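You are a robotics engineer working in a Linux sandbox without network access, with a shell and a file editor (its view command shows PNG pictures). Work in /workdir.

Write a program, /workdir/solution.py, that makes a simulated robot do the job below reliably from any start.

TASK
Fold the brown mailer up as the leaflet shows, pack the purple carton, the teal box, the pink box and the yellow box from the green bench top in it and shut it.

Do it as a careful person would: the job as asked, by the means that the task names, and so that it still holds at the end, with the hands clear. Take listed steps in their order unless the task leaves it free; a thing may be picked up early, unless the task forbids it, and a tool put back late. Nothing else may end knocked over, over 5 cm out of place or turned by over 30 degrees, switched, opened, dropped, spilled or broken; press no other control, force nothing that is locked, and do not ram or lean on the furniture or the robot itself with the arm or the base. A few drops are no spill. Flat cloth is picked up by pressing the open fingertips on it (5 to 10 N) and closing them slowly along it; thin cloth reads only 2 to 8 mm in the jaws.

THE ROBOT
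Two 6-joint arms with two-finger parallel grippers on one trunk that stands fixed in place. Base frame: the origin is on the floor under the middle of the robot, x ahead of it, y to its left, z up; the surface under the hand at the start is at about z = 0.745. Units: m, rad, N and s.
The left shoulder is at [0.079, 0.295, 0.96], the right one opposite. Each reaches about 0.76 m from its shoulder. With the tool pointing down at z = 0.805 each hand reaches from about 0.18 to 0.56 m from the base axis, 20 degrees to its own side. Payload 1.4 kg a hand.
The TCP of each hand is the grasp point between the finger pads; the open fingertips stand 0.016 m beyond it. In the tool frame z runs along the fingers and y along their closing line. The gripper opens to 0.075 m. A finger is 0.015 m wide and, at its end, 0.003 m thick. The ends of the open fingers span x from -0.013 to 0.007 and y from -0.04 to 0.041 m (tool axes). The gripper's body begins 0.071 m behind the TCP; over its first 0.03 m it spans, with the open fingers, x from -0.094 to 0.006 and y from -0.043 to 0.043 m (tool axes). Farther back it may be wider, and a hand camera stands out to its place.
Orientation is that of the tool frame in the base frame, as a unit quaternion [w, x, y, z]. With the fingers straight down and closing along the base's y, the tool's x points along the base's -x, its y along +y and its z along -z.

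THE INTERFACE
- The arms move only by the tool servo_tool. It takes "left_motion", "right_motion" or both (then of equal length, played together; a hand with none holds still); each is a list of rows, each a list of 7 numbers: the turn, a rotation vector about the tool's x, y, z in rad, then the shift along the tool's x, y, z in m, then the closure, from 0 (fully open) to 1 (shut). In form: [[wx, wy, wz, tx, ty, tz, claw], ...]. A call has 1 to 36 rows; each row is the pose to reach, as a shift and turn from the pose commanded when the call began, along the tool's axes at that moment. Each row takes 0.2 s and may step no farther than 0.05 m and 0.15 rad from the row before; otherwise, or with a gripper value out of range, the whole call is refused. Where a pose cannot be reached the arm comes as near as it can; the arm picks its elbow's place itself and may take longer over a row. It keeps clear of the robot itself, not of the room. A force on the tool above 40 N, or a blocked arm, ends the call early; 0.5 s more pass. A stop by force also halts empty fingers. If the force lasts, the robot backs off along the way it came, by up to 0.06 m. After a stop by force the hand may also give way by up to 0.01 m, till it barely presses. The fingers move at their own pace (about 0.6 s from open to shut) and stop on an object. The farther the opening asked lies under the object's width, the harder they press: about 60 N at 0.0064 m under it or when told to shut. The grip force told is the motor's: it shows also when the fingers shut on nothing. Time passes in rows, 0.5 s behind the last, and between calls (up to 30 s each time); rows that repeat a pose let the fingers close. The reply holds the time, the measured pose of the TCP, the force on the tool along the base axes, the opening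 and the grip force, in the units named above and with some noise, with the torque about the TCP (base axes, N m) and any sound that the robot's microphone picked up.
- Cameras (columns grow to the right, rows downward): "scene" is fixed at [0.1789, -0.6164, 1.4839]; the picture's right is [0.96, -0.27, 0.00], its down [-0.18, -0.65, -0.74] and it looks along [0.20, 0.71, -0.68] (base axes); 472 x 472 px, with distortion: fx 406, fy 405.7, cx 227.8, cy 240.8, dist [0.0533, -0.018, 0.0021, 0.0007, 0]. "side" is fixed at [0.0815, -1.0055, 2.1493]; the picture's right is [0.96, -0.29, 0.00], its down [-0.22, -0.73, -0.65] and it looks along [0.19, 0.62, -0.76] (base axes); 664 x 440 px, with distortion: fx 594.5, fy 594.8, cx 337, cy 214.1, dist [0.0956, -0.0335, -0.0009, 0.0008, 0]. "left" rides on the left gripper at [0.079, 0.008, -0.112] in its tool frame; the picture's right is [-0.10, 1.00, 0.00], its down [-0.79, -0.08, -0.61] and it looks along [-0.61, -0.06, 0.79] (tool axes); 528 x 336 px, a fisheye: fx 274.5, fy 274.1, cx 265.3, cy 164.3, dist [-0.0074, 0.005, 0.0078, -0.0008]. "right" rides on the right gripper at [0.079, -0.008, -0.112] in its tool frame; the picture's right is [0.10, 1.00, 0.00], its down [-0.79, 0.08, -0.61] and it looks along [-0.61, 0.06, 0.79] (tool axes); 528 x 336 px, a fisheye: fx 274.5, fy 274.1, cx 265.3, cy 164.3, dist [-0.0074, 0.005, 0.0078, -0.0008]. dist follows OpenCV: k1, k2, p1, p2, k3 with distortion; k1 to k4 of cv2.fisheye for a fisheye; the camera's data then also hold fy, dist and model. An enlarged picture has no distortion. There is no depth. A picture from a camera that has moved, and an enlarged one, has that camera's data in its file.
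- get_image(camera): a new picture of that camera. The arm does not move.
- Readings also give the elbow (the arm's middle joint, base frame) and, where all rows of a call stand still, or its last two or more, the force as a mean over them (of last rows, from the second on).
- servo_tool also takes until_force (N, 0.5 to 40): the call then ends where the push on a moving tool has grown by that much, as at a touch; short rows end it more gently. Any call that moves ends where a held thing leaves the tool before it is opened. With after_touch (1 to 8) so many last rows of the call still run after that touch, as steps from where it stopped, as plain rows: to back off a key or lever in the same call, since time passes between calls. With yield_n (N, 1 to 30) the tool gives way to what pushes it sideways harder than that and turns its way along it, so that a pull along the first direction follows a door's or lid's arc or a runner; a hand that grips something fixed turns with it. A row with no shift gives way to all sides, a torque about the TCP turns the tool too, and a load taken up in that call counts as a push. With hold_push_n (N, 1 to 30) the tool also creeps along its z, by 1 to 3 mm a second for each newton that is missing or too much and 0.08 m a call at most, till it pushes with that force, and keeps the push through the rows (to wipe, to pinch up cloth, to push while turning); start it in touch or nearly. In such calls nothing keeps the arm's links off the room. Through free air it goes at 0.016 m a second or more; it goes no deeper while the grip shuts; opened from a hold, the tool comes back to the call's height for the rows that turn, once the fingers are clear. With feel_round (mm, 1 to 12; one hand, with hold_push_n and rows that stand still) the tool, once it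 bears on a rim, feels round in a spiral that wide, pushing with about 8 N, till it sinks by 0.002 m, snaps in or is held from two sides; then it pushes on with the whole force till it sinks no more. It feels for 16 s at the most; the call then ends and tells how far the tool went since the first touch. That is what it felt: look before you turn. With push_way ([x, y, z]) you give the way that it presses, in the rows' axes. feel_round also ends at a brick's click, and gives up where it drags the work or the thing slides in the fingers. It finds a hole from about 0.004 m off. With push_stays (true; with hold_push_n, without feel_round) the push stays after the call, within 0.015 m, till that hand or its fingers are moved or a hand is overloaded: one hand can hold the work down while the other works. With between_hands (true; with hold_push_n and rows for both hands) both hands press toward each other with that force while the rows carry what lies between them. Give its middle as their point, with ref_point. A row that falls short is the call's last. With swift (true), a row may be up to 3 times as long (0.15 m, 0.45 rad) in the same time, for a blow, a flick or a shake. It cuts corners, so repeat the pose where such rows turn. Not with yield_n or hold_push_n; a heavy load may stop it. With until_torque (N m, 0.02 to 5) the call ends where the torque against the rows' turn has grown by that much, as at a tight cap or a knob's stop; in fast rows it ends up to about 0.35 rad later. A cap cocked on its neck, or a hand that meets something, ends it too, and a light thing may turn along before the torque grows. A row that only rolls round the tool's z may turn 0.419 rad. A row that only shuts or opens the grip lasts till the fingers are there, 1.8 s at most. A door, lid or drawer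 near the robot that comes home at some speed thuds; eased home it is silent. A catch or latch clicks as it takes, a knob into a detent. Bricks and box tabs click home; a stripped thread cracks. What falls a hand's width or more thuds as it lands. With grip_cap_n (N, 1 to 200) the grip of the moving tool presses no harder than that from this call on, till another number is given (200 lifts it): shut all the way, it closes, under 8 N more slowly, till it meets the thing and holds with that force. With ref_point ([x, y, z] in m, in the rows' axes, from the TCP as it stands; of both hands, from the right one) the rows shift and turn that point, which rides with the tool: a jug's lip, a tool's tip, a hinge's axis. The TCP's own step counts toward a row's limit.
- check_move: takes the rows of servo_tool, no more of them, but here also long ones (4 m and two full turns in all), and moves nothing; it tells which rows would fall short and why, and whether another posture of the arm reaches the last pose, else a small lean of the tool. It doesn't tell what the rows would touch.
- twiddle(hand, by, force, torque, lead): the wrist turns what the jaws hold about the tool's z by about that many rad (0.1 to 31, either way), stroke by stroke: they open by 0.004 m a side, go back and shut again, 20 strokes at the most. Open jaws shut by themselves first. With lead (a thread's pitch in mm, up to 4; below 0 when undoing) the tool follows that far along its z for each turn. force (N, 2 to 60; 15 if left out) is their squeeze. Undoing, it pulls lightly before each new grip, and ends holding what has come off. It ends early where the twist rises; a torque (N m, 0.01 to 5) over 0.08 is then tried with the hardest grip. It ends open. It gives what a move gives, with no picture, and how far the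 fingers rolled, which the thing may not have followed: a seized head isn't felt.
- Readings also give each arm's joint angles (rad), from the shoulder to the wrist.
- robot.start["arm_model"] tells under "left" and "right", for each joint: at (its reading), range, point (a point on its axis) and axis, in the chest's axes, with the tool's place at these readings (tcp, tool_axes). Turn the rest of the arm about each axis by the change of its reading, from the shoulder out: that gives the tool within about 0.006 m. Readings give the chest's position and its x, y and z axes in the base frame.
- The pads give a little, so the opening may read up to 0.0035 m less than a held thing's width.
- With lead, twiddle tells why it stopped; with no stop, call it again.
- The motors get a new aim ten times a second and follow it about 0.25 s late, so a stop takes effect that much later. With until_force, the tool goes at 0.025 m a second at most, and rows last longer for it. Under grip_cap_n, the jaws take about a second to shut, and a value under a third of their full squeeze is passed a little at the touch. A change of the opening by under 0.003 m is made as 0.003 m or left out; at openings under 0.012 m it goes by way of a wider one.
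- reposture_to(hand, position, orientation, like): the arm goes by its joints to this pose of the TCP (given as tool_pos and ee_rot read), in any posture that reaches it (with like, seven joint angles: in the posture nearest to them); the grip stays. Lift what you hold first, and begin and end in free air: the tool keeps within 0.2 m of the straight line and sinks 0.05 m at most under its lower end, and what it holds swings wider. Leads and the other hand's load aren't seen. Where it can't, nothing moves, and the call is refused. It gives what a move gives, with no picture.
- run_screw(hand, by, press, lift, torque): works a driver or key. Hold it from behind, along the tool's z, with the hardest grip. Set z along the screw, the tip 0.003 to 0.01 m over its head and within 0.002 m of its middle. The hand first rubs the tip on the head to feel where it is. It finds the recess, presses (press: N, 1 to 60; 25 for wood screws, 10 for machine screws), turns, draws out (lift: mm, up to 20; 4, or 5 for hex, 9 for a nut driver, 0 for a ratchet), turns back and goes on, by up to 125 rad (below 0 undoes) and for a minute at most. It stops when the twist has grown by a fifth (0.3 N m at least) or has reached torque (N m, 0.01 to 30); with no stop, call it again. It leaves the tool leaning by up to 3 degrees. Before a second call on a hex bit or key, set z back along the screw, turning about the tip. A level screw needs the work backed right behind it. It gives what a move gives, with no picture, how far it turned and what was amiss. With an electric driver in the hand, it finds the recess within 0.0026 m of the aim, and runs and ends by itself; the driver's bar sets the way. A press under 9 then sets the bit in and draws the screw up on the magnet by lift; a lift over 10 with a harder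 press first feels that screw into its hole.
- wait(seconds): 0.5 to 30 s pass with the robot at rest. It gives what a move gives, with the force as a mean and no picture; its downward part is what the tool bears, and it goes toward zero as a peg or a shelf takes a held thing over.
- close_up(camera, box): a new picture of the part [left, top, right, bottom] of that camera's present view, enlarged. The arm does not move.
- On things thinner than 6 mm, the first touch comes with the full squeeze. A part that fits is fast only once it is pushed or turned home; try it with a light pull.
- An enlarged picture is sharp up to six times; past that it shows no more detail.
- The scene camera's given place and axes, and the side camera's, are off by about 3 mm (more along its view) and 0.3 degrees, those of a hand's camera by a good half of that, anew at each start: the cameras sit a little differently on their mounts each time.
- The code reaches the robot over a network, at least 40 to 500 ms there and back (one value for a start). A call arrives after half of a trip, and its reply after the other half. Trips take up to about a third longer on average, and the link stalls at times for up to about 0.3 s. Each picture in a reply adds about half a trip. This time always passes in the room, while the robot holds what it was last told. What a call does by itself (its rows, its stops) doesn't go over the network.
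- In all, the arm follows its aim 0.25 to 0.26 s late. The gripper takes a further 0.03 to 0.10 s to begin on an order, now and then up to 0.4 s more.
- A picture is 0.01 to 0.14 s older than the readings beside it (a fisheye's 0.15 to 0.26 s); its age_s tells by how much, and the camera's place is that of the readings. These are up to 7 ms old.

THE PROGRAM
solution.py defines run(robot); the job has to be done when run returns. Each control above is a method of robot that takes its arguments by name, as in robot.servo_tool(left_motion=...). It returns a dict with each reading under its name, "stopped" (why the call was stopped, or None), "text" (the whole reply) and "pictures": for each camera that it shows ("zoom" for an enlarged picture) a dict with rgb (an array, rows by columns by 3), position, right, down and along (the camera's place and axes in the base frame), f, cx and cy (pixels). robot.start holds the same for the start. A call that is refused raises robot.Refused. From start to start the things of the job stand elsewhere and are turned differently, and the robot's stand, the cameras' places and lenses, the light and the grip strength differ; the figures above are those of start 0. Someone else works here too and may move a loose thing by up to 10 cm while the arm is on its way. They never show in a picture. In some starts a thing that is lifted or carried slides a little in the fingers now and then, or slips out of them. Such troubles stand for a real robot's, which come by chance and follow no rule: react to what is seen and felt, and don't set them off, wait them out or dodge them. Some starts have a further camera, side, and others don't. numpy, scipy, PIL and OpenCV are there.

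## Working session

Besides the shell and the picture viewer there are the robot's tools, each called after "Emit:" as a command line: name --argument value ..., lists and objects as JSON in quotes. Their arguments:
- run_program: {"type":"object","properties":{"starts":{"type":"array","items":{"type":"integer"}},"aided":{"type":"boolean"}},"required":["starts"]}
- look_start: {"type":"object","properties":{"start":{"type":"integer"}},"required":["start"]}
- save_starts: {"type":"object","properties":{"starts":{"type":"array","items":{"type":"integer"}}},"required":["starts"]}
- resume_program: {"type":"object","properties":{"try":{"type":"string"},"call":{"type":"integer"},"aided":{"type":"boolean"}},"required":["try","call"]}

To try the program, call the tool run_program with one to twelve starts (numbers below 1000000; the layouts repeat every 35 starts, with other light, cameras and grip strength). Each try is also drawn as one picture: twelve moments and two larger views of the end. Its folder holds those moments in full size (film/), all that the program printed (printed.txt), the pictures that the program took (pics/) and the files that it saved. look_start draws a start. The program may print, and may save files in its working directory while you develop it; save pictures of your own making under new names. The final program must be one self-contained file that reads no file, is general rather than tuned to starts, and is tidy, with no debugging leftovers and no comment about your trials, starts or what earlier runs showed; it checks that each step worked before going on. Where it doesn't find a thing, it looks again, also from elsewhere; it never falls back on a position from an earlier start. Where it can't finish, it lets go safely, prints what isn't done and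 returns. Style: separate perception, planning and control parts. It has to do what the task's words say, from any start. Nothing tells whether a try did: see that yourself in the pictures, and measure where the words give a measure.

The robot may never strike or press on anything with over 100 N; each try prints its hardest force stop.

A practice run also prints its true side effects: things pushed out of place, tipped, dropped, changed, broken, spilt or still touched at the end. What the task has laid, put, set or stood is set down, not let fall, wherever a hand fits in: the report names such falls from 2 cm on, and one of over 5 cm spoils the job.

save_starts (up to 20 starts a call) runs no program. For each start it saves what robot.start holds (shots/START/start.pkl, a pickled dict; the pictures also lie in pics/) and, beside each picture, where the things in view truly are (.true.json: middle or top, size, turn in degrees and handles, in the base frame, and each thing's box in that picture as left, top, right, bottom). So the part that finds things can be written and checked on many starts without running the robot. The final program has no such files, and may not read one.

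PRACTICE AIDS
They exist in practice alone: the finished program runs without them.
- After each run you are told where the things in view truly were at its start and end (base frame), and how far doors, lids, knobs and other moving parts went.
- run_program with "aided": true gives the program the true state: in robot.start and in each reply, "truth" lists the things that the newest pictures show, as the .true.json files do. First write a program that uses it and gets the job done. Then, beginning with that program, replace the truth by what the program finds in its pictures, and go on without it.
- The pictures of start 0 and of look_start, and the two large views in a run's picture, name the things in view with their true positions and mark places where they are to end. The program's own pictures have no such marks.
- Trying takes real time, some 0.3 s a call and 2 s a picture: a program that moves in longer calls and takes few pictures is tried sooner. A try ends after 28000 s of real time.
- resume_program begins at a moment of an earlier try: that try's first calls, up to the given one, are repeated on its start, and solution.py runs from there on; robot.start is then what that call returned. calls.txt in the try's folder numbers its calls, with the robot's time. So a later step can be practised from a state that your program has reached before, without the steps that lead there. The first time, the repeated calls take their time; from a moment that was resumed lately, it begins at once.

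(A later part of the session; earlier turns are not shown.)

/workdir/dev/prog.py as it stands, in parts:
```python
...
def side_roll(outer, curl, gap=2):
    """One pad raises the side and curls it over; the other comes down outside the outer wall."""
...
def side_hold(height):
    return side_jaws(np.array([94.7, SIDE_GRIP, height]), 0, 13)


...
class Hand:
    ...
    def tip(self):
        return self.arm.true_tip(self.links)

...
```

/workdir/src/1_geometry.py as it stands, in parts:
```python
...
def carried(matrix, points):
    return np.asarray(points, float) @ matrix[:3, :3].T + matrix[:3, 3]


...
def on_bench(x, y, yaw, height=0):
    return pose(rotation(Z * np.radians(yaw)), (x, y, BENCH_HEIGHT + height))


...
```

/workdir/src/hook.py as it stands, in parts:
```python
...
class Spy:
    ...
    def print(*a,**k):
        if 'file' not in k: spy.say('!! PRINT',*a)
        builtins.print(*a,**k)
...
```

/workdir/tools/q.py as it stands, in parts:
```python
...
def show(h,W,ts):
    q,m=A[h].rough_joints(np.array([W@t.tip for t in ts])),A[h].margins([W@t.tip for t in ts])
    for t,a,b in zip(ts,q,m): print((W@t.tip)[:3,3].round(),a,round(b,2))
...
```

```bash
cd /workdir; for s in 1 24 3 20 8 0 25 21 14 19 7; do echo -n "$s: "; ls runs/073_start$s/film | tr '\n' ' '; echo; done | cut -c1-260; sed -n '/^def axes_along/,/^def /p' src/1_geometry.py; python3 - <<'E'
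import sys; sys.path.insert(0,'tools')
from q import *
W=on_bench(387,0,-90)
for t in (side_roll(90,60),side_roll(90,100),side_roll(90,130),side_roll(90,165),side_hold(35)):
    print(t.tip[:3].round(2).tolist(),t.opening, carried(t.tip,(-94,0,-87)).round())
    show('right',W,[t])
E
```

```text
1: 00_0s.png 01_28s.png 02_65s.png 03_116s.png 04_165s.png 05_234s.png 06_326s.png 07_458s.png 08_610s.png 09_753s.png 10_834s.png 11_957s.png 
24: 00_0s.png 01_34s.png 02_73s.png 03_111s.png 04_170s.png 05_242s.png 06_379s.png 07_523s.png 08_684s.png 09_810s.png 10_922s.png 11_1079s.png 
3: 00_0s.png 01_27s.png 02_61s.png 03_112s.png 04_164s.png 05_233s.png 06_325s.png 07_455s.png 08_601s.png 09_744s.png 10_872s.png 11_979s.png 
20: 00_0s.png 01_32s.png 02_66s.png 03_128s.png 04_182s.png 05_259s.png 06_365s.png 07_509s.png 08_665s.png 09_788s.png 10_875s.png 11_1004s.png 
8: 00_0s.png 01_30s.png 02_75s.png 03_115s.png 04_169s.png 05_236s.png 06_384s.png 07_537s.png 08_665s.png 09_779s.png 10_963s.png 11_1091s.png 
0: 00_0s.png 01_34s.png 02_75s.png 03_100s.png 04_146s.png 05_213s.png 06_302s.png 07_431s.png 08_607s.png 09_712s.png 10_809s.png 11_867s.png 
25: 00_0s.png 01_31s.png 02_64s.png 03_114s.png 04_163s.png 05_235s.png 06_332s.png 07_477s.png 08_629s.png 09_775s.png 10_860s.png 11_962s.png 
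21: 00_0s.png 01_28s.png 02_53s.png 03_97s.png 04_138s.png 05_193s.png 06_240s.png 07_339s.png 08_480s.png 09_627s.png 10_701s.png 11_788s.png 
14: 00_0s.png 01_31s.png 02_65s.png 03_91s.png 04_142s.png 05_201s.png 06_288s.png 07_398s.png 08_563s.png 09_670s.png 10_785s.png 11_917s.png 
19: 00_0s.png 01_30s.png 02_67s.png 03_95s.png 04_140s.png 05_201s.png 06_285s.png 07_406s.png 08_564s.png 09_662s.png 10_764s.png 11_871s.png 
7: 00_0s.png 01_43s.png 02_77s.png 03_138s.png 04_210s.png 05_333s.png 06_466s.png 07_654s.png 08_809s.png 09_903s.png 10_1013s.png 11_1229s.png 
def axes_along(z, x):
    """Axes with the given z, and their x as near to the given x as it can be."""
    z = unit(z)
    x = unit(x - z * (z @ x))
    return np.column_stack([x, np.cross(z, x), z])


def leaning(lean, azimuth, roll):
[[-0.08, -0.93, -0.36, 90.31], [-0.98, 0.0, 0.21, -22.0], [-0.2, 0.37, -0.91, 86.97]] 59.1291163566652 [129.  52. 184.]
[365. -90. 832.] [0.4288 0.3116 2.0673 0.405  1.3299 0.5129] 0.99
[[-0.07, -0.95, -0.31, 85.93], [-0.98, 0.0, 0.21, -22.0], [-0.2, 0.32, -0.92, 59.66]] 67.38346212713756 [120.  51. 159.]
[365. -86. 805.] [0.4632 0.384  2.079  0.3344 1.3837 0.5315] 0.98
[[-0.04, -0.98, -0.17, 85.84], [-0.98, -0.0, 0.22, -22.0], [-0.22, 0.17, -0.96, 45.42]] 52.60032758523431 [104.  50. 149.]
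[365. -86. 790.] [0.5346 0.4479 2.0095 0.4027 1.537  0.5592] 1.04
[[-0.0, -1.0, -0.0, 90.97], [-0.97, 0.0, 0.22, -22.0], [-0.22, 0.0, -0.97, 33.72]] 26.06644078903065 [ 91.  50. 140.]
[365. -91. 779.] [0.5997 0.529  1.9144 0.5099 1.6981 0.5877] 1.03
[[-0.0, -1.0, -0.0, 94.7], [-0.97, 0.0, 0.22, -22.0], [-0.22, 0.0, -0.97, 35.0]] 0 [ 95.  50. 141.]
[365. -95. 780.] [0.5913 0.5195 1.9239 0.5089 1.6965 0.5794] 1.03
```

View /workdir/runs/073_start21/film/09_627s.png

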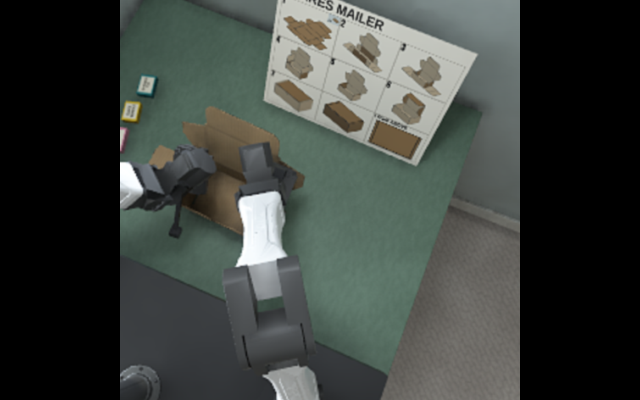

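```bash
cd /workdir; ls runs/072_start3 runs/073_start3 | head -30; git log --oneline 2>/dev/null | head -5; grep -n "def side\|def roll" -A28 dev/ops.py | sed -n 1,110p | cut -c1-200; for s in 3 13; do grep -E 'roll_side |lock_side' runs/072_start$s/log.txt | head -5 | cut -c1-180; done
```

```text
runs/072_start3:
calls.txt
film
film.png
fric.pkl
log.txt
looks.pkl
pics
printed.txt
solution.py
states.pkl

runs/073_start3:
calls.txt
film
film.png
fric.pkl
log.txt
looks.pkl
pics
printed.txt
solution.py
states.pkl
117:def roll_side(b,h,G,pivot,N=10,pics=()):
118-    o=other(h);m=SG(h);ro=np.degrees(56/(242+pivot));Wr=about(b.W,tf(b.W,[-m*pivot/1000,0,0]),b.W[:3,1],-m*ro)
119-    b.go(**{o:[Wp(b.W@G,0),Wp(Wr@G,0)],h:[SW(b,h,(275,-10,z),60,0) for z in(90,14)]},tag='roll')
120-    b.go(**{h:SW(b,h,(215,-10,14),60,0)},v=.08,hold=1,quiet=True)
121-    b.go(**{o:[Wp(b.W@G,0),Wp(b.W@G,0,F=(0,0,-N))],h:side(b,h,18,6)},v=.05,hold=1,tag='flat');b.track()
122-    b.go(**{h:[side(b,h,*p) for p in[(30,14),(45,22),(60,30),(75,38),(90,48)]]},v=.06,hold=1,tag='outer')
123-    lock(b,h)
124-def lock(b,h):
125-    cs=(60,75,90,105,120,135)
126-    for k in range(3):
127-        for P in(cs,(145,155,165)):
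128-            Q=[]
129-            for c in P:
130-                q=side(b,h,90,c,s=np.interp(c,[48,90,120,165],[30,42,42,20]));t=panel_frames(dict(outerR=90,topR=c/2,innerR=c/2))['innerR'][:3,0]*[SG(h),1,1]
131-                q.wr+=Wp(q.T,F=b.D(t*np.interp(c,[100,135],[0,2.5]))).wr;Q.append(q)
132-            b.go(**{h:Q},v=.06,hold=1,tag=str(P[-1]))
133-        Z=lambda z,n=0:SW(b,h,(94.7,-10,z),0,14,F=(0,0,-n));o=other(h);keep=Wp(b.aim(o),0);keep.wr=b.wr[o].copy()
134-        while b.go(**{h:Z(38),o:keep},hold=4,tag='squeeze',grip_cap_n=200)['stopped']: pass
135-        ok=False
136-        for z,c in((38,15),(28,15),(18,13),(8,10)):
137-            r=b.go(**{h:[Z(z,1.6*c)]},hold=2,v=.012,tag=f'cap{c} z{z}',grip_cap_n=c);ok='click' in r['text']
138-            if ok: b.say(r['heard']);break
139-        b.go(**{h:Z(z+4)},tag='rest')
140-        if ok: b.go(**{h:Wp(b.aim(h),24)},hold=3,tag='open',grip_cap_n=200);b.track();return
141-        break
142-    raise Abort
143-def SW(b,h,p,lam,tau,w=0,F=(0,0,0),grip=None):
144-    """inner pad at p (right-hand mirror coordinates), tool leaning lam outward and tau toward the robot"""
145-    m=SG(h);z=-np.array([m*sd(lam),-sd(tau)*cd(lam),cd(tau)*cd(lam)]);R=frame(z,[0,-1,0]);y=R[:,1]*np.sign(R[0,1]*m)
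--
147:def side(b,h,fo,c,k=1,y=-10,s=30):
148-    ang=dict(outerR=fo,topR=c/2,innerR=c/2);t=fo+c;lam,tau=table(t,[(0,60,0),(60,55,5),(135,22,15),(195,18,20),(250,0,20),(270,0,20)]);kk=max(0,90-lam+17-t)
149-    p=on('innerR',ang,240-s*cd(kk),y,2+s*sd(kk));n=panel_frames(ang)['innerR'][:3,2];f=np.interp(t,[0,135,270],[.3,.7,1.8])*k
150-    w=min(75,np.interp(t,[138,165],[0,1])*(np.interp(t,[200,245],[118,104])-p[0])/cd(lam));return SW(b,h,p,lam,tau,w,f*n)
151-
152-BOX=dict(front=90,back=90,**{k+s:90 for k in('front_ear','back_ear','outer','top','inner') for s in 'RL'})
153-def LW(b,h,p,w=0,F=(0,0,0),grip=None,le=68,az=0):
154-    """front pad at p, the hand coming from its own side"""
155-    e=O(b,np.array(p)+[0,w/2,0],le,az,180,w if grip is None else grip,F,SG(h));return e
156-def wing_wp(b,h,e,k=1,out=3,s=40,z=122):
157-    ang=dict(BOX,wingR=e);p=on('wingR',ang,87.4+s,127+z-69.4,out);n=panel_frames(ang)['wingR'][:3,2]
158-    return LW(b,h,p,max(0,72-p[1]),n*k*np.interp(e,[0,20,150],[0,.6,1.8]))
159-def wing(b,h,w=5.6):
160-    m=SG(h);T=wing_wp(b,h,0,0,14).T
161-    b.go(**{h:[Wp(off(T,z=-50),0),Wp(T,0)]},quiet=True)
162-    b.go(**{h:[wing_wp(b,h,e) for e in range(0,91,15)]},v=.06,hold=1,tag='wing90')
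163-    b.go(**{h:[wing_wp(b,h,e) for e in range(105,151,15)]},v=.06,hold=1,tag='wing150')
164-    b.go(**{h:LW(b,h,(65,60.4-w,122),w,grip=0 if w<6 else w)},hold=3,tag='wingsq')
165-def unwing(b,h):
166-    b.go(**{h:[wing_wp(b,h,e,max(0,(e-95)/55)) for e in range(165,59,-15)]},v=.05,quiet=True)
167-    b.go(**{h:off(b.aim(h),z=-50)},tag='unwing')
168-def wedge(b,lid,t,lam=None,dt=48,dl=43,F=(0,0,0),rear=False,sink=0):
169-    ang=dict(BOX,lid=lid,tuck=t);a=on('tuck',ang,0,242+dt);c=on('lid',ang,0,242-dl);w=min(75,np.linalg.norm(a-c))
170-    if lam is None: lam=np.degrees(np.arctan2(*(c-a)[[2,1]]))
171-    else: w=75
172-    R=frame([0,sd(lam),-cd(lam)],[1,0,0]);u=np.array([0,cd(lam),sd(lam)])
173-    return Wp(b.W@pose(R,((c-u*w/2 if rear else a+u*w/2)-[0,0,sink])/1000),w,F=b.D(F))
174-def jaws(b,a,c,w=None,grip=None,F=(0,0,0),at=0):
175-    """front pad at a, closing line toward c (mailer frame, mm)"""
#341 654s roll_side l(-93 32 30)e(-1 -2 -2)F(0 0 -9)w2.2 r(71 -10 103)e(5 -3 -0)F(-0 0 -1) | Router=90 Rtop=18 Rinner=13 Lbe=98 M(386 7 2 -93 0)
#342 657s roll_side r(90 -10 26)e(-12 12 4)r(2 3 -0)F(1 -0 -3)w25.9 | Rtop=89 Rinner=72 M(389 12 1 -91 0)
#343 658s roll_side r(95 -10 38)e(-4 12 -2)r(4 -0 1)w8.5 | Rtop=68 Rinner=112 Lbe=96 M(389 5 7 -90 3)
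#344 660s roll_side r(95 -10 38)e(-4 8 -9)F(0 0 -24)w9.2 | Rtop=78 Rinner=102 M(387 6 1 -90 0)
#345 662s roll_side r(95 -10 28)e(-3 5 -9)F(0 0 -24)w9.2R(-0 2 22) | Rtop=81 Rinner=100 b=88
#312 680s roll_side l(-93 32 30)e(0 -2 -1)F(0 0 -9)w2.2 r(71 -10 103)e(9 -6 1)F(-0 0 -1) | Router=90 Rtop=15 Rinner=12 Lbe=98 M(391 2 1 -95 0)
#313 684s roll_side r(90 -10 26)e(-9 13 2)r(2 2 -1)F(1 -0 -3) | Rtop=88 Rinner=70 b=91 Lbe=95 M(398 4 1 -91 0)
#314 686s roll_side r(95 -10 38)e(1 10 -4)r(3 -1 1)w8.5 | Rtop=68 Rinner=112 Lfe=79 M(397 -4 6 -90 2)
#315 688s roll_side r(95 -10 38)e(1 8 -8)F(0 0 -24)w8.8 | Lbe=93 M(395 -4 1 -91 0)
#316 690s roll_side r(95 -10 28)e(2 6 -9)F(0 0 -24)w9.4R(-0 0 22) | Rtop=80 Rinner=101
```

```bash
cd /workdir; awk '$1=="#367"||$1=="#368"{f=1} f' runs/073_start14/log.txt | grep -E 'roll_side |lock_side|LOOK' | head -16 | cut -c1-200; echo;  awk '$1=="#363"{f=1} f' runs/073_start9/log.txt | grep -E 'roll_side |lock_side|LOOK' | head -16 | cut -c1-200; echo; awk '$1=="#346"{f=1} f' runs/073_start8/log.txt | grep -E 'roll_side |lock_side|LOOK' | head -10 | cut -c1-200; diff <(sed -n '/^def side_jaws/,/^# ---- The lid/p' runs/072_start3/solution.py) <(sed -n '/^def side_jaws/,/^# ---- The lid/p' src/4_planning.py)
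```

```text
#367 758s LOOK roll_sides d(-1.3 0.0 -0.4) Router=49/52 f=81/82 b=78/79 Rtop=49/37 Rinner=59/73 mis 0.018 1.3s !! OFF
#377 774s LOOK hold_back_ear d(-1.6 -1.1 -0.7) b=74/76 mis 0.026 0.2s 
#378 780s roll_side r(134 -22 67)e(0 -1 -2) | 
#379 783s roll_side l(-93 33 31)e(0 1 -0)F(0 0 -9)w2.0 r(86 -22 44)e(7 -0 19)F(1 0 -1) | Rtop=39 Router=76 Rbe=147 Lbe=95 Rwing=29
#380 785s roll_side r(91 -22 34)e(-8 11 31)r(0 7 -2)F(2 -0 -1)w40.2 | Rinner=109 Rtop=2 Router=82 Rbe=149 Rwing=46 M(415 -1 2 -83 0)
#381 786s lock_side l(-93 33 31)e(-8 2 -1)r(2 0 3)F(0 0 -9)w2.0 r(95 -22 35)e(-12 11 30)r(1 7 -2)w39.2 | 
#382 788s lock_side r(95 -22 35)e(-12 11 30)r(1 7 -2)w38.4 | 
#393 804s LOOK roll_sides d(-0.6 -0.3 -0.1) Router=50/52 f=82/82 b=76/80 Rtop=28/20 Rinner=66/73 mis 0.035 0.9s 
#404 821s LOOK hold_back_ear d(-0.4 -0.8 -0.4) b=75/78 mis 0.025 0.2s 
#405 827s roll_side r(132 -22 78)e(0 -1 -1) | 
#406 830s roll_side l(-93 33 31)e(-2 -4 -2)F(0 0 -9)w2.0 r(86 -22 50)e(0 3 6)F(0 -0 -2) | Rinner=86 Rtop=27 Rfe=131 Router=81 Lbe=93 M(412 -11 1 -83 0)
#407 832s roll_side r(91 -22 34)e(-11 10 26)r(0 8 -2)F(2 0 -1)w45.6 | Rinner=124 Rtop=-14 Rfe=138 Router=87 f=92 M(416 -11 2 -80 0)
#408 833s lock_side l(-93 33 31)e(-4 -4 -3)F(0 0 -9)w2.0 r(95 -22 35)e(-14 10 23)r(0 8 -2)w45.6 | 
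#409 840s lock_side r(95 -22 35)e(-13 11 23)r(1 8 -2)w42.4 | Rinner=126 Rfe=132 Lbe=91
#421 856s LOOK roll_sides d(0.2 -0.8 -0.4) Router=49/51 f=87/82 b=73/78 Rtop=16/5 Rinner=67/76 mis 0.032 0.9s !! OFF
#431 872s LOOK hold_back_ear d(-0.6 -2.7 0.8) b=75/80 mis 0.044 0.2s 

#363 778s lock_side l(-95 -22 35)e(3 3 7)w15.6 | 
#374 793s LOOK roll_sides d(-0.3 -2.0 -0.9) Louter=50/51 f=90/88 b=87/88 Ltop=55/52 Linner=46/47 mis 0.019 0.9s 
#384 810s LOOK hold_right_wall d(-1.0 -1.1 -0.8)  mis 0.035 0.1s 
#385 816s roll_side l(-135 -22 72)e(-1 1 -2) | Lbe=89
#386 818s roll_side l(-86 -22 47)e(0 3 13)F(-0 -0 -2) r(95 -22 45)e(1 -4 -2)F(0 0 -9)w8.8 | Lfe=134 Ltop=57 Louter=81 Linner=54
#387 821s roll_side l(-91 -22 34)e(14 4 27)r(-2 -7 1)F(-2 0 -1)w40.7 | Ltop=-13 Louter=88 Linner=124
#388 822s lock_side l(-95 -22 35)e(17 4 24)r(-2 -7 0)w40.5 r(95 -22 45)e(2 -4 -2)F(0 0 -9)w8.8 | 
#389 829s lock_side l(-95 -22 35)e(17 6 24)r(-1 -7 0)w36.3 | Lfe=127 Ltop=-18 Louter=90 Linner=130 M(397 -80 1 -91 0)
#400 844s LOOK roll_sides d(0.0 -1.0 -0.8) Louter=41/60 f=91/91 b=87/88 Ltop=40/5 Linner=36/72 mis 0.023 0.9s !! OFF
#411 862s LOOK hold_right_wall d(-0.8 -1.5 -0.4)  mis 0.036 0.1s 
#412 868s roll_side l(-136 -22 89)e(0 2 -2) | 
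#413 871s roll_side l(-86 -22 59)e(-3 -0 -1)F(0 -0 -2) r(93 -19 46)e(2 -2 -2)F(0 0 -9)w8.6 | Ltop=23 Louter=67 Linner=94
#414 874s roll_side l(-91 -22 34)e(14 4 29)r(-2 -7 1)F(-2 -0 -1)w45.5 | Ltop=-12 Louter=84 Linner=126 Lbe=119 M(393 -78 5 -89 2)
#415 875s lock_side l(-95 -22 35)e(18 3 25)r(-2 -7 1)w44.9 r(93 -19 46)e(5 0 -2)F(0 0 -9)w8.8 | 
#416 881s lock_side l(-95 -22 35)e(17 5 24)r(-1 -7 1)w38.5 | Ltop=-17 Louter=87 Linner=133 Lbe=113 Rinner=105
#427 896s LOOK roll_sides d(0.4 -1.3 -1.5) Louter=48/54 f=96/91 b=90/90 Ltop=47/10 Linner=44/80 mis 0.018 0.9s !! OFF

#346 686s lock_side r(95 -22 35)e(-18 41 41)r(10 4 -1) | Rfe=92 Rinner=13
#358 702s LOOK roll_sides d(-1.0 -1.2 -0.6) Router=46/48 f=82/82 b=75/79 Rtop=41/41 Rinner=18/14 mis 0.005 0.9s 
#369 718s LOOK hold_back_ear d(-1.3 -1.5 -0.4) b=73/77 mis 0.010 0.2s 
#370 724s roll_side r(140 -22 96)e(-1 -1 -2) | 
#371 727s roll_side l(-93 33 31)e(2 -3 -1)F(0 0 -9)w2.1 r(87 -22 71)e(-4 -2 -2)F(-1 0 -2) | Rtop=69 Rinner=22 Router=83 Rbe=89 Lbe=94
#375 732s roll_side r(91 -22 34)e(2 -1 1)F(2 0 -1) | Rfe=89 Rtop=76 Rinner=85 Router=89
#376 734s lock_side l(-93 33 31)e(2 -4 -2)F(0 0 -9)w2.1 r(95 -22 35)e(0 -1 -2) | Rinner=91
#377 735s lock_side r(95 -22 35)e(2 -2 -1)w8.4 | Rtop=69 Rinner=111 M(392 -3 2 -87 0)
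#378 738s lock_side r(95 -22 35)e(2 -2 3)F(0 0 -24)w9.0 | 
#379 739s lock_side r(95 -22 27)e(2 -0 -8)F(0 0 -24)w9.3R(-1 1 25) | Rtop=85 Rinner=96
7c7
< def side_roll(outer, curl, inset=30):
---
> def side_roll(outer, curl, gap=2):
10c10
<     outward, forward = lookup(total, [(0, 60, 0), (60, 55, 5), (135, 22, 15), (195, 18, 20), (250, 0, 20)])
---
>     outward, forward = lookup(total, [(0, 60, 0), (60, 55, 5), (135, 22, 13), (195, 18, 13), (250, 0, 13)])
12,17c12,16
<     point = behind("right inner", angles, 240 - inset * cosd(slant), -10, 2 + inset * sind(slant))
<     span = (np.interp(total, (200, 245), (118, 104)) - point[0]) / cosd(outward)
<     axes = panel_poses(angles)["right inner"]
<     target = side_jaws(point, outward, forward, min(WIDEST, np.interp(total, (138, 165), (0, 1)) * span),
<                        np.interp(total, (0, 135, 270), (.3, .7, 1.8)) * axes[:3, 2])
<     return target.pressing(np.interp(curl, (100, 135), (0, 2.5)) * axes[:3, 0])
---
>     point = behind("right inner", angles, 240 - 28 * cosd(slant), SIDE_GRIP, gap + 28 * sind(slant))
>     outside = 98 + 68 * cosd(outer) + np.interp(total, (200, 245), (20, 6))
>     opening = np.interp(total, (120, 150), (0, 1)) * (outside - point[0]) / cosd(outward)
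>     force = np.interp(total, (0, 60, 135, 270), (.3, .7, 1.4, 2.3)) * inward("right inner", angles)
>     return side_jaws(point, outward, forward, min(WIDEST, opening), force)
21c20
<     return side_jaws(np.array([x, -10, height]), 60, 0)
---
>     return side_jaws(np.array([x, SIDE_GRIP, height]), 60, 0)
28,29c27,28
< def side_hold(height, forward=20):
<     return side_jaws(np.array([94.7, -10, height]), 0, forward)
---
> def side_hold(height):
>     return side_jaws(np.array([94.7, SIDE_GRIP, height]), 0, 13)
```

```bash
cd /workdir; for s in 1 20 8 3; do echo "#### $s"; awk '/== STEP fold the lid/{f=1} f' runs/073_start$s/log.txt | grep -vE 'shut_lid l|let_go' | head -$([ $s = 1 -o $s = 20 ] && echo 14 || echo 50) | cut -c1-185; done
```

```text
#### 1
#486 908s == STEP fold the lid's flaps and shut it | 
#492 913s LOOK shut_lid d(-0.0 -1.2 -0.6) lid=-4/-15 tuck=-4/0 Lwing=2/-0 Rwing=34/32 mis 0.013 0.6s !! OFF
#493 918s hold_right_wall r(366 -95 185)e(-0 -2 -3) | 
#494 922s grasp r(95 -22 45)e(-2 -1 -3) | Rwing=28
#495 922s grasp r(95 -22 45)e(1 -3 -4) | 
#496 924s grasp r(95 -22 45)e(-0 1 -1) | M(396 8 1 -89 0)
#497 925s shut r(95 -22 45)e(-1 2 -1)w8.8 | Rinner=104
#498 926s bring r(100 -26 46)e(-1 1 -2)w8.8 | M(391 4 2 -89 0)
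#499 928s bring r(94 -20 44)e(-2 2 1)F(0 0 -8)w8.8 | 
#503 929s LOOK hold_right_wall d(0.7 -0.0 0.1)  mis 0.018 0.1s 
#504 933s fold_wing l(-320 -84 185)e(-0 -0 -2) | 
#505 937s fold_wing l(-127 74 122)e(2 -9 -5) | 
#506 940s fold_wing l(-55 54 122)e(0 2 3)F(1 2 -0) | Lwing=-5 lid=-23
#507 942s fold_wing l(-65 58 122)e(-2 2 -0) | Lwing=-1 lid=-16
#### 20
#479 953s == STEP fold the lid's flaps and shut it | 
#485 958s LOOK shut_lid d(1.7 1.4 0.1) lid=-1/-13 tuck=-4/0 Lwing=3/-1 Rwing=33/30 mis 0.028 0.5s !! OFF
#486 963s hold_right_wall r(364 -92 185)e(-1 -2 -4) | 
#487 967s grasp r(95 -22 45)e(-3 -4 -2) | Rwing=29
#488 968s grasp r(95 -22 45)e(-2 -2 -2) | te(-2 -19 11 -2 0)
#489 969s grasp r(95 -22 45)e(-1 -3 -1) | 
#490 971s shut r(95 -22 45)e(-0 -2 -0)w8.6 | 
#491 972s bring r(98 -29 47)e(0 -2 -0)w8.6 | M(388 -7 3 -90 1)
#492 974s bring r(95 -24 45)e(0 -1 -0)F(0 0 -8)w8.6 | 
#496 975s LOOK hold_right_wall d(1.7 1.6 0.0)  mis 0.032 0.1s 
#497 979s fold_wing l(-321 -82 185)e(1 -2 -1) | 
#498 984s fold_wing l(-127 74 122)e(1 -8 -3) | 
#499 987s fold_wing l(-55 54 122)e(-0 1 3)F(1 2 -0) | Lwing=-7 lid=-22
#500 989s fold_wing l(-65 58 122)e(-2 -0 -0) | Lwing=-2 lid=-14
#### 8
#507 976s == STEP fold the lid's flaps and shut it | 
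#513 980s LOOK shut_lid d(0.5 -1.5 0.1) lid=0/-6 tuck=-2/1 Lwing=1/-0 Rwing=6/5 mis 0.013 0.5s 
#514 985s hold_right_wall r(375 -81 185)e(-1 -1 -2) | 
#515 989s grasp r(95 -22 45)e(-0 -3 -3) | 
#516 990s grasp r(95 -22 45)e(0 -0 -2) | 
#517 992s shut r(95 -22 45)e(1 -0 -1)w8.7 | 
#518 992s bring r(109 -25 46)e(1 -1 -2)w8.7 | M(390 -3 2 -90 0)
#519 994s bring r(96 -22 44)e(2 -1 1)F(0 0 -8)w8.7 | 
#523 995s LOOK hold_right_wall d(0.5 -1.8 -0.1)  mis 0.024 0.1s 
#524 999s fold_wing l(-323 -90 185)e(1 -1 -3) | 
#525 1004s fold_wing l(-127 74 122)e(-4 -2 -3) | 
#526 1007s fold_wing l(-55 54 122)e(-3 4 -2)F(1 2 -0) | Lwing=142
#527 1008s fold_wing l(-65 58 122)e(4 -2 -1)w6.0 | Lwing=172 lid=-1 M(386 -1 2 -88 0)
#528 1013s release r(357 -87 185)e(1 2 -3) | b=90
#530 1017s shut_lid r(167 -73 230)e(-1 2 -2) | 
#534 1018s LOOK shut_lid d(0.1 -2.0 0.1) lid=3/-1 mis 0.009 0.2s 
#535 1023s fold_wing r(357 -105 185)e(-1 -1 -2) | 
#536 1027s fold_wing r(127 74 122)e(-3 -5 -4) | Rwing=8
#537 1030s fold_wing r(55 54 122)e(3 4 -1)F(-1 2 -0) | Rwing=154 M(384 3 2 -89 0)
#538 1032s fold_wing r(65 58 122)e(-9 -2 -1)w6.3 | Rwing=172
#540 1040s leave_wing r(102 47 122)e(0 2 1) | Rwing=101
#541 1044s leave_wing r(357 -105 185)e(-1 2 -2) | 
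#542 1048s shut_lid r(168 -80 230)e(0 2 -3) | 
#546 1049s LOOK shut_lid d(1.3 -1.9 -0.8) lid=4/-2 Rwing=95/101 mis 0.010 0.3s 
#547 1054s fold_tuck l(-59 27 111)e(-1 -5 -4)F(0 0 -4)w6.0 | b=91 lid=40
#548 1058s fold_tuck r(30 -2 207)e(-6 -1 -1) | 
#549 1059s fold_tuck r(30 -11 199)e(-1 -1 -1) | 
#550 1061s push_over l(-59 27 111)e(-1 -6 -5)F(0 0 -4)w6.0 r(30 -28 169)e(-1 1 5)F(-0 -0 -3) | lid=42 tuck=28
#551 1063s push_over l(-59 27 111)e(-1 -5 -5)F(-0 -2 -4)w6.0 r(30 -26 142)e(-2 -1 -4)F(0 2 -4) | tuck=73
#552 1064s push_over l(-59 27 111)e(-1 -4 -4)F(0 -3 -4)w6.0 r(30 -17 123)e(-3 2 -0)F(0 4 -2) | tuck=101
#553 1066s fold_tuck l(-59 27 111)e(-1 -4 -5)F(0 0 -4)w6.3 r(30 -15 121)e(-3 3 1)F(0 0 -3)w47.1 | tuck=109 M(387 4 1 -87 0)
#554 1069s leave_wing l(-98 20 105)e(0 -1 2) | Lwing=105 tuck=115
#555 1074s leave_wing l(-320 -78 185)e(1 4 -3) | 
#556 1077s close_lid r(30 -28 81)e(-1 -1 0)F(0 0 -2)w41.4 | lid=72
#557 1081s close_lid r(30 -46 92)e(-1 12 0)F(0 0 -3) | lid=68 tuck=104 pu(24 24 17 -1 0)
#558 1083s close_lid r(30 -50 71)e(-2 7 -1)F(0 0 -14) | lid=91 tuck=88 M(384 5 1 -88 0)
#559 1085s close_lid r(30 -50 191)e(-13 8 -8) | 
#565 1090s LOOK shut_lid d(1.7 -1.8 -0.8) lid=89/91 mis 0.003 0.2s 
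#565 1090s == END  {'Rfe': 90, 'Rtop': 81, 'Rinner': 98, 'Router': 90, 'f': 89, 'Lfe': 90, 'Louter': 90, 'Ltop': 82, 'Linner': 98, 'Rbe': 90, 'Lbe': 90, 'Rwing': 101, 'Lwing': 100, 'b':
#### 3
#460 863s == STEP fold the lid's flaps and shut it | 
#466 868s LOOK shut_lid d(0.7 0.5 -0.8) lid=0/-6 tuck=-4/-0 Lwing=1/-0 Rwing=28/26 mis 0.015 0.5s 
#467 872s hold_right_wall r(362 -108 185)e(-0 -2 -3) | 
#468 876s grasp r(95 -22 45)e(2 -2 -2) | Rwing=22
#469 877s grasp r(95 -22 45)e(-2 2 -0) | M(403 7 1 -88 0)
#470 878s grasp r(95 -22 45)e(-1 3 0) | Rwing=24
#471 879s shut r(95 -22 45)e(1 1 0)w8.9 | Rwing=26
#472 880s bring r(99 -36 47)e(-0 -1 -2)w8.9 | M(392 5 2 -90 0)
#473 882s bring r(96 -21 45)e(-1 -1 1)F(0 0 -8)w8.9 | 
#477 883s LOOK hold_right_wall d(-0.4 0.8 0.0)  mis 0.022 0.1s 
#478 887s fold_wing l(-322 -87 185)e(1 -1 -3) | 
#479 891s fold_wing l(-127 74 122)e(1 -4 -4) | Lwing=3
#480 894s fold_wing l(-55 54 122)e(-3 5 1)F(1 2 -0) | lid=-8 Lwing=142
#481 896s fold_wing l(-65 58 122)e(5 -1 2)w5.9 | lid=0 Lwing=172
#482 900s release r(358 -99 185)e(0 1 -3) | M(395 8 1 -88 0)
#484 904s shut_lid r(169 -80 230)e(-2 -1 -3) | b=90
#488 905s LOOK shut_lid d(0.5 -2.1 0.5) lid=6/-1 mis 0.011 0.2s 
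#489 909s fold_wing r(355 -120 185)e(-1 -2 -2) | 
#490 914s fold_wing r(127 74 122)e(-2 -10 -8) | 
#491 917s fold_wing r(55 54 122)e(2 3 -0)F(-1 2 -0) | Rwing=148
#492 918s fold_wing r(65 58 122)e(-8 -2 0)w6.3 | Rwing=172
#494 926s leave_wing r(102 47 122)e(0 2 1) | Rwing=101
#495 930s leave_wing r(355 -120 185)e(-0 2 -2) | 
#496 934s shut_lid r(166 -91 230)e(-0 2 -3) | 
#500 935s LOOK shut_lid d(0.7 -2.1 -0.5) lid=7/-1 Rwing=95/101 mis 0.016 0.3s 
#501 940s fold_tuck l(-62 24 109)e(2 -4 1)F(0 0 -4)w5.6 | b=91 lid=40
#502 943s fold_tuck r(30 -2 207)e(-4 -1 -1) | 
#503 944s fold_tuck r(30 -11 199)e(1 0 -2) | 
#504 946s push_over l(-62 24 109)e(2 -5 -2)F(-0 0 -4)w5.9 r(30 -28 169)e(0 3 7)F(0 -0 -3) | lid=44 tuck=22
#505 948s push_over l(-62 24 109)e(3 -5 -1)F(0 -2 -4)w5.9 r(30 -26 142)e(-0 -2 -2)F(0 2 -5) | tuck=67
#506 950s push_over l(-62 24 109)e(2 -4 -1)F(-0 -3 -4)w5.6 r(30 -17 123)e(-0 2 -2)F(0 5 -3) | tuck=101
#507 952s fold_tuck l(-62 24 109)e(2 -3 -2)F(0 0 -4)w5.9 r(30 -15 121)e(-1 5 -1)F(0 0 -3)w42.2 | tuck=115 M(398 8 1 -87 0)
#508 954s leave_wing l(-98 20 105)e(-0 3 3) | Lwing=106
#509 960s leave_wing l(-322 -78 185)e(-0 3 -3) | 
#510 962s !! stopped in row 5 (right hand): the held thing left the tool; the commanded pose is now the measured one
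#513 965s close_lid r(30 -30 84)e(0 -4 -4)F(0 0 -2) | lid=75 Lwing=103 M(395 6 1 -88 0)
#514 969s close_lid r(30 -51 93)e(-2 4 -3)F(0 0 -3) | lid=72 tuck=102 M(391 6 1 -90 0)
#515 971s close_lid r(30 -54 71)e(-4 5 5)F(0 0 -14) | lid=84 tuck=95
#516 973s close_lid r(30 -54 191)e(-6 5 -0) | Lwing=106
#522 978s LOOK shut_lid d(0.1 -0.8 0.0) lid=89/84 mis 0.006 0.2s 
#522 978s == END  {'Rfe': 90, 'Router': 90, 'Rtop': 76, 'Rinner': 103, 'f': 89, 'Lfe': 90, 'Rbe': 90, 'Louter': 90, 'b': 91, 'Ltop': 81, 'Linner': 99, 'Rwing': 100, 'Lbe': 90, 'lid': 84
```

```bash
cd /workdir; awk '/== STEP pack/{f=1} /== STEP fold the lid/{f=0} f' runs/073_start7/log.txt | cut -c1-150; sed -n '/^PACKING/,/^# ---/p' src/4_planning.py; sed -n '/^def box_grasp(/,/^def plan_transfer/p' src/4_planning.py
```

```text
#411 841s == STEP pack the boxes | 
#412 848s travel l(-432 -116 94)e(-0 -0 -1) | 
#414 849s BOX purple True (313 438 15) d(-1.6 1.7 0.0) 
#417 849s LOOK pack_box d(0.8 -0.2 -0.4)  mis 0.059 0.1s 
#423 849s LOOK pack_box d(0.5 -0.1 0.2)  mis 0.059 0.1s 
#424 858s pack_box r(362 -91 185)e(-1 2 -1) | 
#425 860s pack_box l(-435 -101 11)e(1 -2 -1) | 
#426 861s pack_box l(-435 -101 11)e(-2 5 1) | 
#427 862s pack_box l(-435 -101 11)e(-1 1 0) | 
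#428 866s pack_box l(-435 -101 11)e(-2 -1 0)w27.0 | 
#429 874s pack_box l(8 24 98)e(2 -2 -0)w27.0 | pu(9 21 100 -0 21)
#430 875s pack_box l(18 28 48)e(1 -3 -2)w27.0 | pu(18 24 49 -0 21)
#431 876s pack_box l(18 28 48)e(-2 -2 -4)w27.0 | 
#432 878s pack_box l(18 28 48)e(-1 -1 -3)w27.0 | 
#433 880s set_down l(25 30 17)e(-1 -5 1)F(0 0 -2)w27.0 | pu(22 25 21 -0 21)
#434 882s set_down l(7 0 96)e(3 2 3) | pu(21 25 17 -0 0)
#435 884s shows_inside l(8 24 123)e(2 4 4) | 
#438 887s shows_inside l(-192 24 123)e(-8 -0 1) | 
#439 893s travel l(-433 42 84)e(-0 -0 -0) | 
#442 896s BOX pink True (491 440 15) d(-1.6 -2.3 0.0) 
#443 900s pack_box r(172 -82 230)e(1 -1 -3) | 
#447 901s LOOK pack_box d(1.3 -0.8 -0.4)  mis 0.059 0.1s 
#453 901s LOOK pack_box d(2.1 -1.2 -0.8)  mis 0.059 0.2s 
#454 909s pack_box r(362 -84 185)e(-1 1 -1) | 
#455 911s pack_box l(-447 71 7)e(2 1 -1) | 
#456 912s pack_box l(-447 71 7)e(0 4 1) | 
#457 913s pack_box l(-447 71 7)e(1 1 -1) | 
#458 917s pack_box l(-447 71 7)e(0 -3 -3)w40.7 | 
#459 923s pack_box l(-30 -9 90)e(2 -1 0)w40.7 | pi(-28 -13 93 -1 11)
#460 925s pack_box l(-39 -5 40)e(-0 -2 0)w40.7 | pi(-37 -10 44 -1 12)
#461 926s pack_box l(-39 -5 40)e(-0 -1 0)w40.7 | 
#462 928s set_down l(-44 -3 9)e(8 10 21)r(3 -1 -1)F(0 0 -2)w41.0 | M(421 -8 1 -94 0) pi(-39 -10 33 -2 25)
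#463 929s set_down l(-44 -3 8)e(8 9 18)F(0 0 -5)w40.7 | pi(-39 -9 29 -3 33)
#464 932s set_down l(-30 -39 86)e(5 4 2) | M(417 -7 1 -95 0) pi(-46 -2 24 -12 43)
#465 933s shows_inside l(-30 -9 115)e(1 3 3) | 
#468 937s shows_inside l(-230 -9 115)e(-3 1 3) | 
#469 940s travel l(-439 116 83)e(2 -0 2) | 
#471 941s BOX teal True (564 441 14) d(3.9 1.2 -1.0) 
#472 945s pack_box r(172 -78 230)e(-1 2 -3) | 
#477 948s LOOK pack_box d(-0.3 0.5 -0.0)  mis 0.054 0.1s 
#483 948s LOOK pack_box d(-1.7 19.6 -21.3)  mis 0.072 0.2s !! OFF
#484 956s pack_box r(378 25 185)e(-1 0 -2) | 
#485 958s pack_box l(-463 -60 6)e(0 1 3) | te(652 442 8 -77 0)
#486 959s pack_box l(-463 -60 6)e(0 1 2) | 
#487 960s pack_box l(-463 -60 6)e(0 1 3) | 
#488 966s pack_box l(-463 -60 6)e(-0 2 3) | 
#489 968s pack_box l(-440 -89 83)e(-3 7 7) | 
#489 968s !! PRINT Trying again: the teal box is not in the jaws.
#490 969s let_go l(-440 -89 83)e(0 3 5) r(378 25 185)e(1 1 -1) | 
#491 970s let_go l(-425 -109 138)e(-2 4 10) | 
#492 973s let_go l(-242 -254 185)e(-1 2 2) | 
#493 974s let_go r(378 25 185)e(1 1 -1) | 
#494 977s travel l(-440 -89 83)e(0 1 2) | 
#496 978s BOX teal True (632 453 15) d(1.3 1.4 0.0) 
#497 981s travel l(-469 -43 74)e(4 -5 -6) | 
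#500 984s BOX teal True (634 452 15) d(2.1 0.7 0.0) 
#501 987s transfer l(-502 -1 7)e(1 1 3) | 
#502 988s transfer l(-502 -1 7)e(0 1 4) | 
#503 989s transfer l(-502 -1 7)e(1 1 3) | 
#504 993s transfer l(-502 -1 7)e(-0 1 4)w38.5 | 
#505 997s transfer l(-364 -285 37)e(0 2 2)w38.5 | te(344 440 38 -32 1)
#506 999s set_down l(-364 -285 10)e(2 -3 -0)F(0 0 -2)w38.5 | te(339 441 8 -31 0)
#507 1001s set_down l(-312 -290 78)e(-2 8 6) | 
#508 1003s travel l(-326 -288 83)e(-0 -3 -3) | 
#511 1006s BOX teal True (318 442 63) d(1.9 2.0 2.0) 
#512 1010s pack_box r(199 -39 230)e(0 -1 -2) | 
#516 1011s LOOK pack_box d(0.2 -1.3 0.5)  mis 0.054 0.1s 
#522 1011s LOOK pack_box d(-2.1 27.5 -25.3)  mis 0.099 0.1s !! OFF
#523 1019s pack_box r(379 45 185)e(0 -0 -2) | 
#524 1021s pack_box l(-339 -319 6)e(0 -1 -1) | 
#525 1025s pack_box l(-339 -319 6)e(-5 2 1)w38.8 | 
#526 1031s pack_box l(4 -13 90)e(2 -2 -0)w38.8 | lid=-6 M(395 -79 1 -106 0) te(-84 2 91 -15 1) pi(-43 -1 11 -2 0)
#527 1033s pack_box l(4 -9 40)e(5 20 39)r(5 -0 0)w38.8 | Ltop=86 Linner=93 M(414 -93 1 -106 0) te(-82 4 79 -14 0)
#528 1034s pack_box l(4 -9 40)e(5 21 39)r(6 -0 0)w38.8 | 
#529 1036s pack_box l(4 -9 40)e(4 22 40)r(6 -0 -0)w38.8 | 
#530 1038s set_down l(4 -7 9)e(8 51 71)r(13 -1 -1)F(0 0 -2)w38.9 | Ltop=90 Linner=90 M(437 -110 1 -107 0)
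#531 1039s set_down l(4 -7 8)e(7 52 73)r(13 -1 -1)F(0 0 -5)w39.1R(-5 3 24) | 
#532 1041s set_down l(4 -43 87)e(1 4 2) | M(423 -96 1 -103 0) pu(36 30 17 -7 0) te(-79 0 23 14 90) pi(-17 -7 11 -39 0)
#533 1042s shows_inside l(4 -13 115)e(0 2 2) | 
#537 1047s shows_inside l(-196 -13 115)e(-7 3 3) | 
#538 1050s travel l(-355 -261 83)e(0 -2 -0) | 
#540 1052s BOX yellow True (407 439 17) d(-0.5 1.7 1.0) 
#541 1056s pack_box r(205 -32 230)e(-1 -0 -1) | 
#545 1057s LOOK pack_box d(-0.4 -2.7 -1.3)  mis 0.056 0.1s 
#551 1057s LOOK pack_box d(0.2 -3.3 0.2)  mis 0.052 0.2s 
#552 1065s pack_box r(284 -67 185)e(-2 -2 -1) | 
#553 1067s pack_box l(-523 -108 6)e(1 1 -2) | 
#554 1068s pack_box l(-523 -108 6)e(1 1 -2) | 
#555 1070s pack_box l(-523 -108 6)e(0 0 -1) | 
#556 1074s pack_box l(-523 -108 6)e(3 -4 -3)w37.0 | 
#557 1080s pack_box l(35 -22 90)e(3 -2 2)w37.0 | ye(36 -27 95 0 13)
#558 1082s pack_box l(45 -18 40)e(1 -0 0)w37.0 | ye(45 -20 44 0 13)
#559 1084s set_down l(51 -16 9)e(-1 -1 3)F(0 0 -2)w37.0 | te(-79 1 23 11 90) ye(48 -18 15 1 13)
#560 1086s set_down l(34 -52 85)e(4 2 0) | M(417 -90 1 -105 0) te(-79 1 23 3 90) ye(51 -17 11 1 0)
#561 1088s shows_inside l(35 -22 115)e(0 4 4) | 
#565 1093s shows_inside l(-165 -22 115)e(-5 1 -1) | 
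#566 1095s pack l(-385 -193 185)e(1 2 1) | 
PACKING = {"purple carton": (24, 34, 180, 21, 0), "pink box": (-45, -3, -90, 0, 11),
           "teal box": (4, -15, -90, 0, 0), "yellow box": (52, -14, -90, 0, -13)}


def packing_grasps(box):
    return [box_grasp(box, 25 if box.size[1] > 30 else 12, azimuth) for azimuth in (0, 180)]


def packed_pose(box):
    """The box's pose in the mailer at the moment when its lowest edge touches the floor."""
    x, y, yaw, about_x, about_y = PACKING[box.name]
    tilted = pose(rotation(np.radians([about_x, about_y, 0])) @ rotation(Z * np.radians(yaw)), (x, y, 0))
    return shift(z=CARD - carried(tilted, box.corners)[:, 2].min()) @ tilted


# ---- Sliding the blank (base frame) --------------------------------------------------
def box_grasp(box, lean, azimuth):
    """The tip's pose in a box's frame, with level jaws that lean toward an azimuth."""
    axes = leaning(lean, azimuth, 180)
    height = box.size[2] / 2 - 4 + 5 * abs(sind(lean))
    return pose(axes, np.append(axes[:2, 2] * 6, height))


def box_grasps(box):
    """All ways to take a box, best first: the grasp, the same once the jaws have squared it, its width."""
    choices = [(azimuth, twist, box.size[1], abs(twist)) for azimuth in (0, 180)
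               for twist in ((0, -10, 10, -20, 20) if box.size[1] > 30 else (0, -15, 15, -30, 30))]
    if box.size[0] < WIDEST - 10:
        choices += [(azimuth, 0, box.size[0], box.size[0] / 2 - 10) for azimuth in (-90, 90)]
    grasps = [(cost + .4 * abs(lean - 12), lean, azimuth, twist, width)
              for azimuth, twist, width, cost in choices for lean in (-38, -30, -20, -10, 0, 12, 22, 30, 38)]
    return [(box_grasp(box, lean, azimuth + twist), box_grasp(box, lean, azimuth), width)
            for _, lean, azimuth, twist, width in sorted(grasps)]


def can_stand(arm, tips, bench, others, margin):
    """For many tip poses: does the arm reach them, and the hand miss trunk, sill and other boxes?"""
    centres, radii = tips[:, None, :3, 3] + HAND_HULL[:, :3] @ tips[:, :3, :3].swapaxes(1, 2), HAND_HULL[:, 3]
    beside_trunk = np.maximum((centres[..., [0, 2, 2]] - (180, 890, 800)) * (1, 1, -1), 0)
    clear = length(beside_trunk) > radii
    clear &= centres[..., 1] + radii < bench.left - bench.SILL_DEPTH * (centres[..., 2] + radii > bench.SILL_UNDERSIDE)
    for box in others:
        beyond = np.abs(carried(inverse(box.place), centres) - Z * box.size[2] / 2) - box.size / 2
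        clear &= length(np.maximum(beyond, 0)) > radii + 6
    return clear.all(1) & (arm.margins(tips) > margin)


def can_take(arm, places, grasp, bench, others, margin):
    """For many places of a box: can the hand come down to this grasp on it?"""
    tips = np.array(places).reshape(-1, 4, 4) @ grasp
    return np.all([can_stand(arm, tips @ shift(z=-back), bench, others, margin) for back in (0, 40, HOVER)], axis=0)


def plan_transfer(arm, box, bench, others, places):
```

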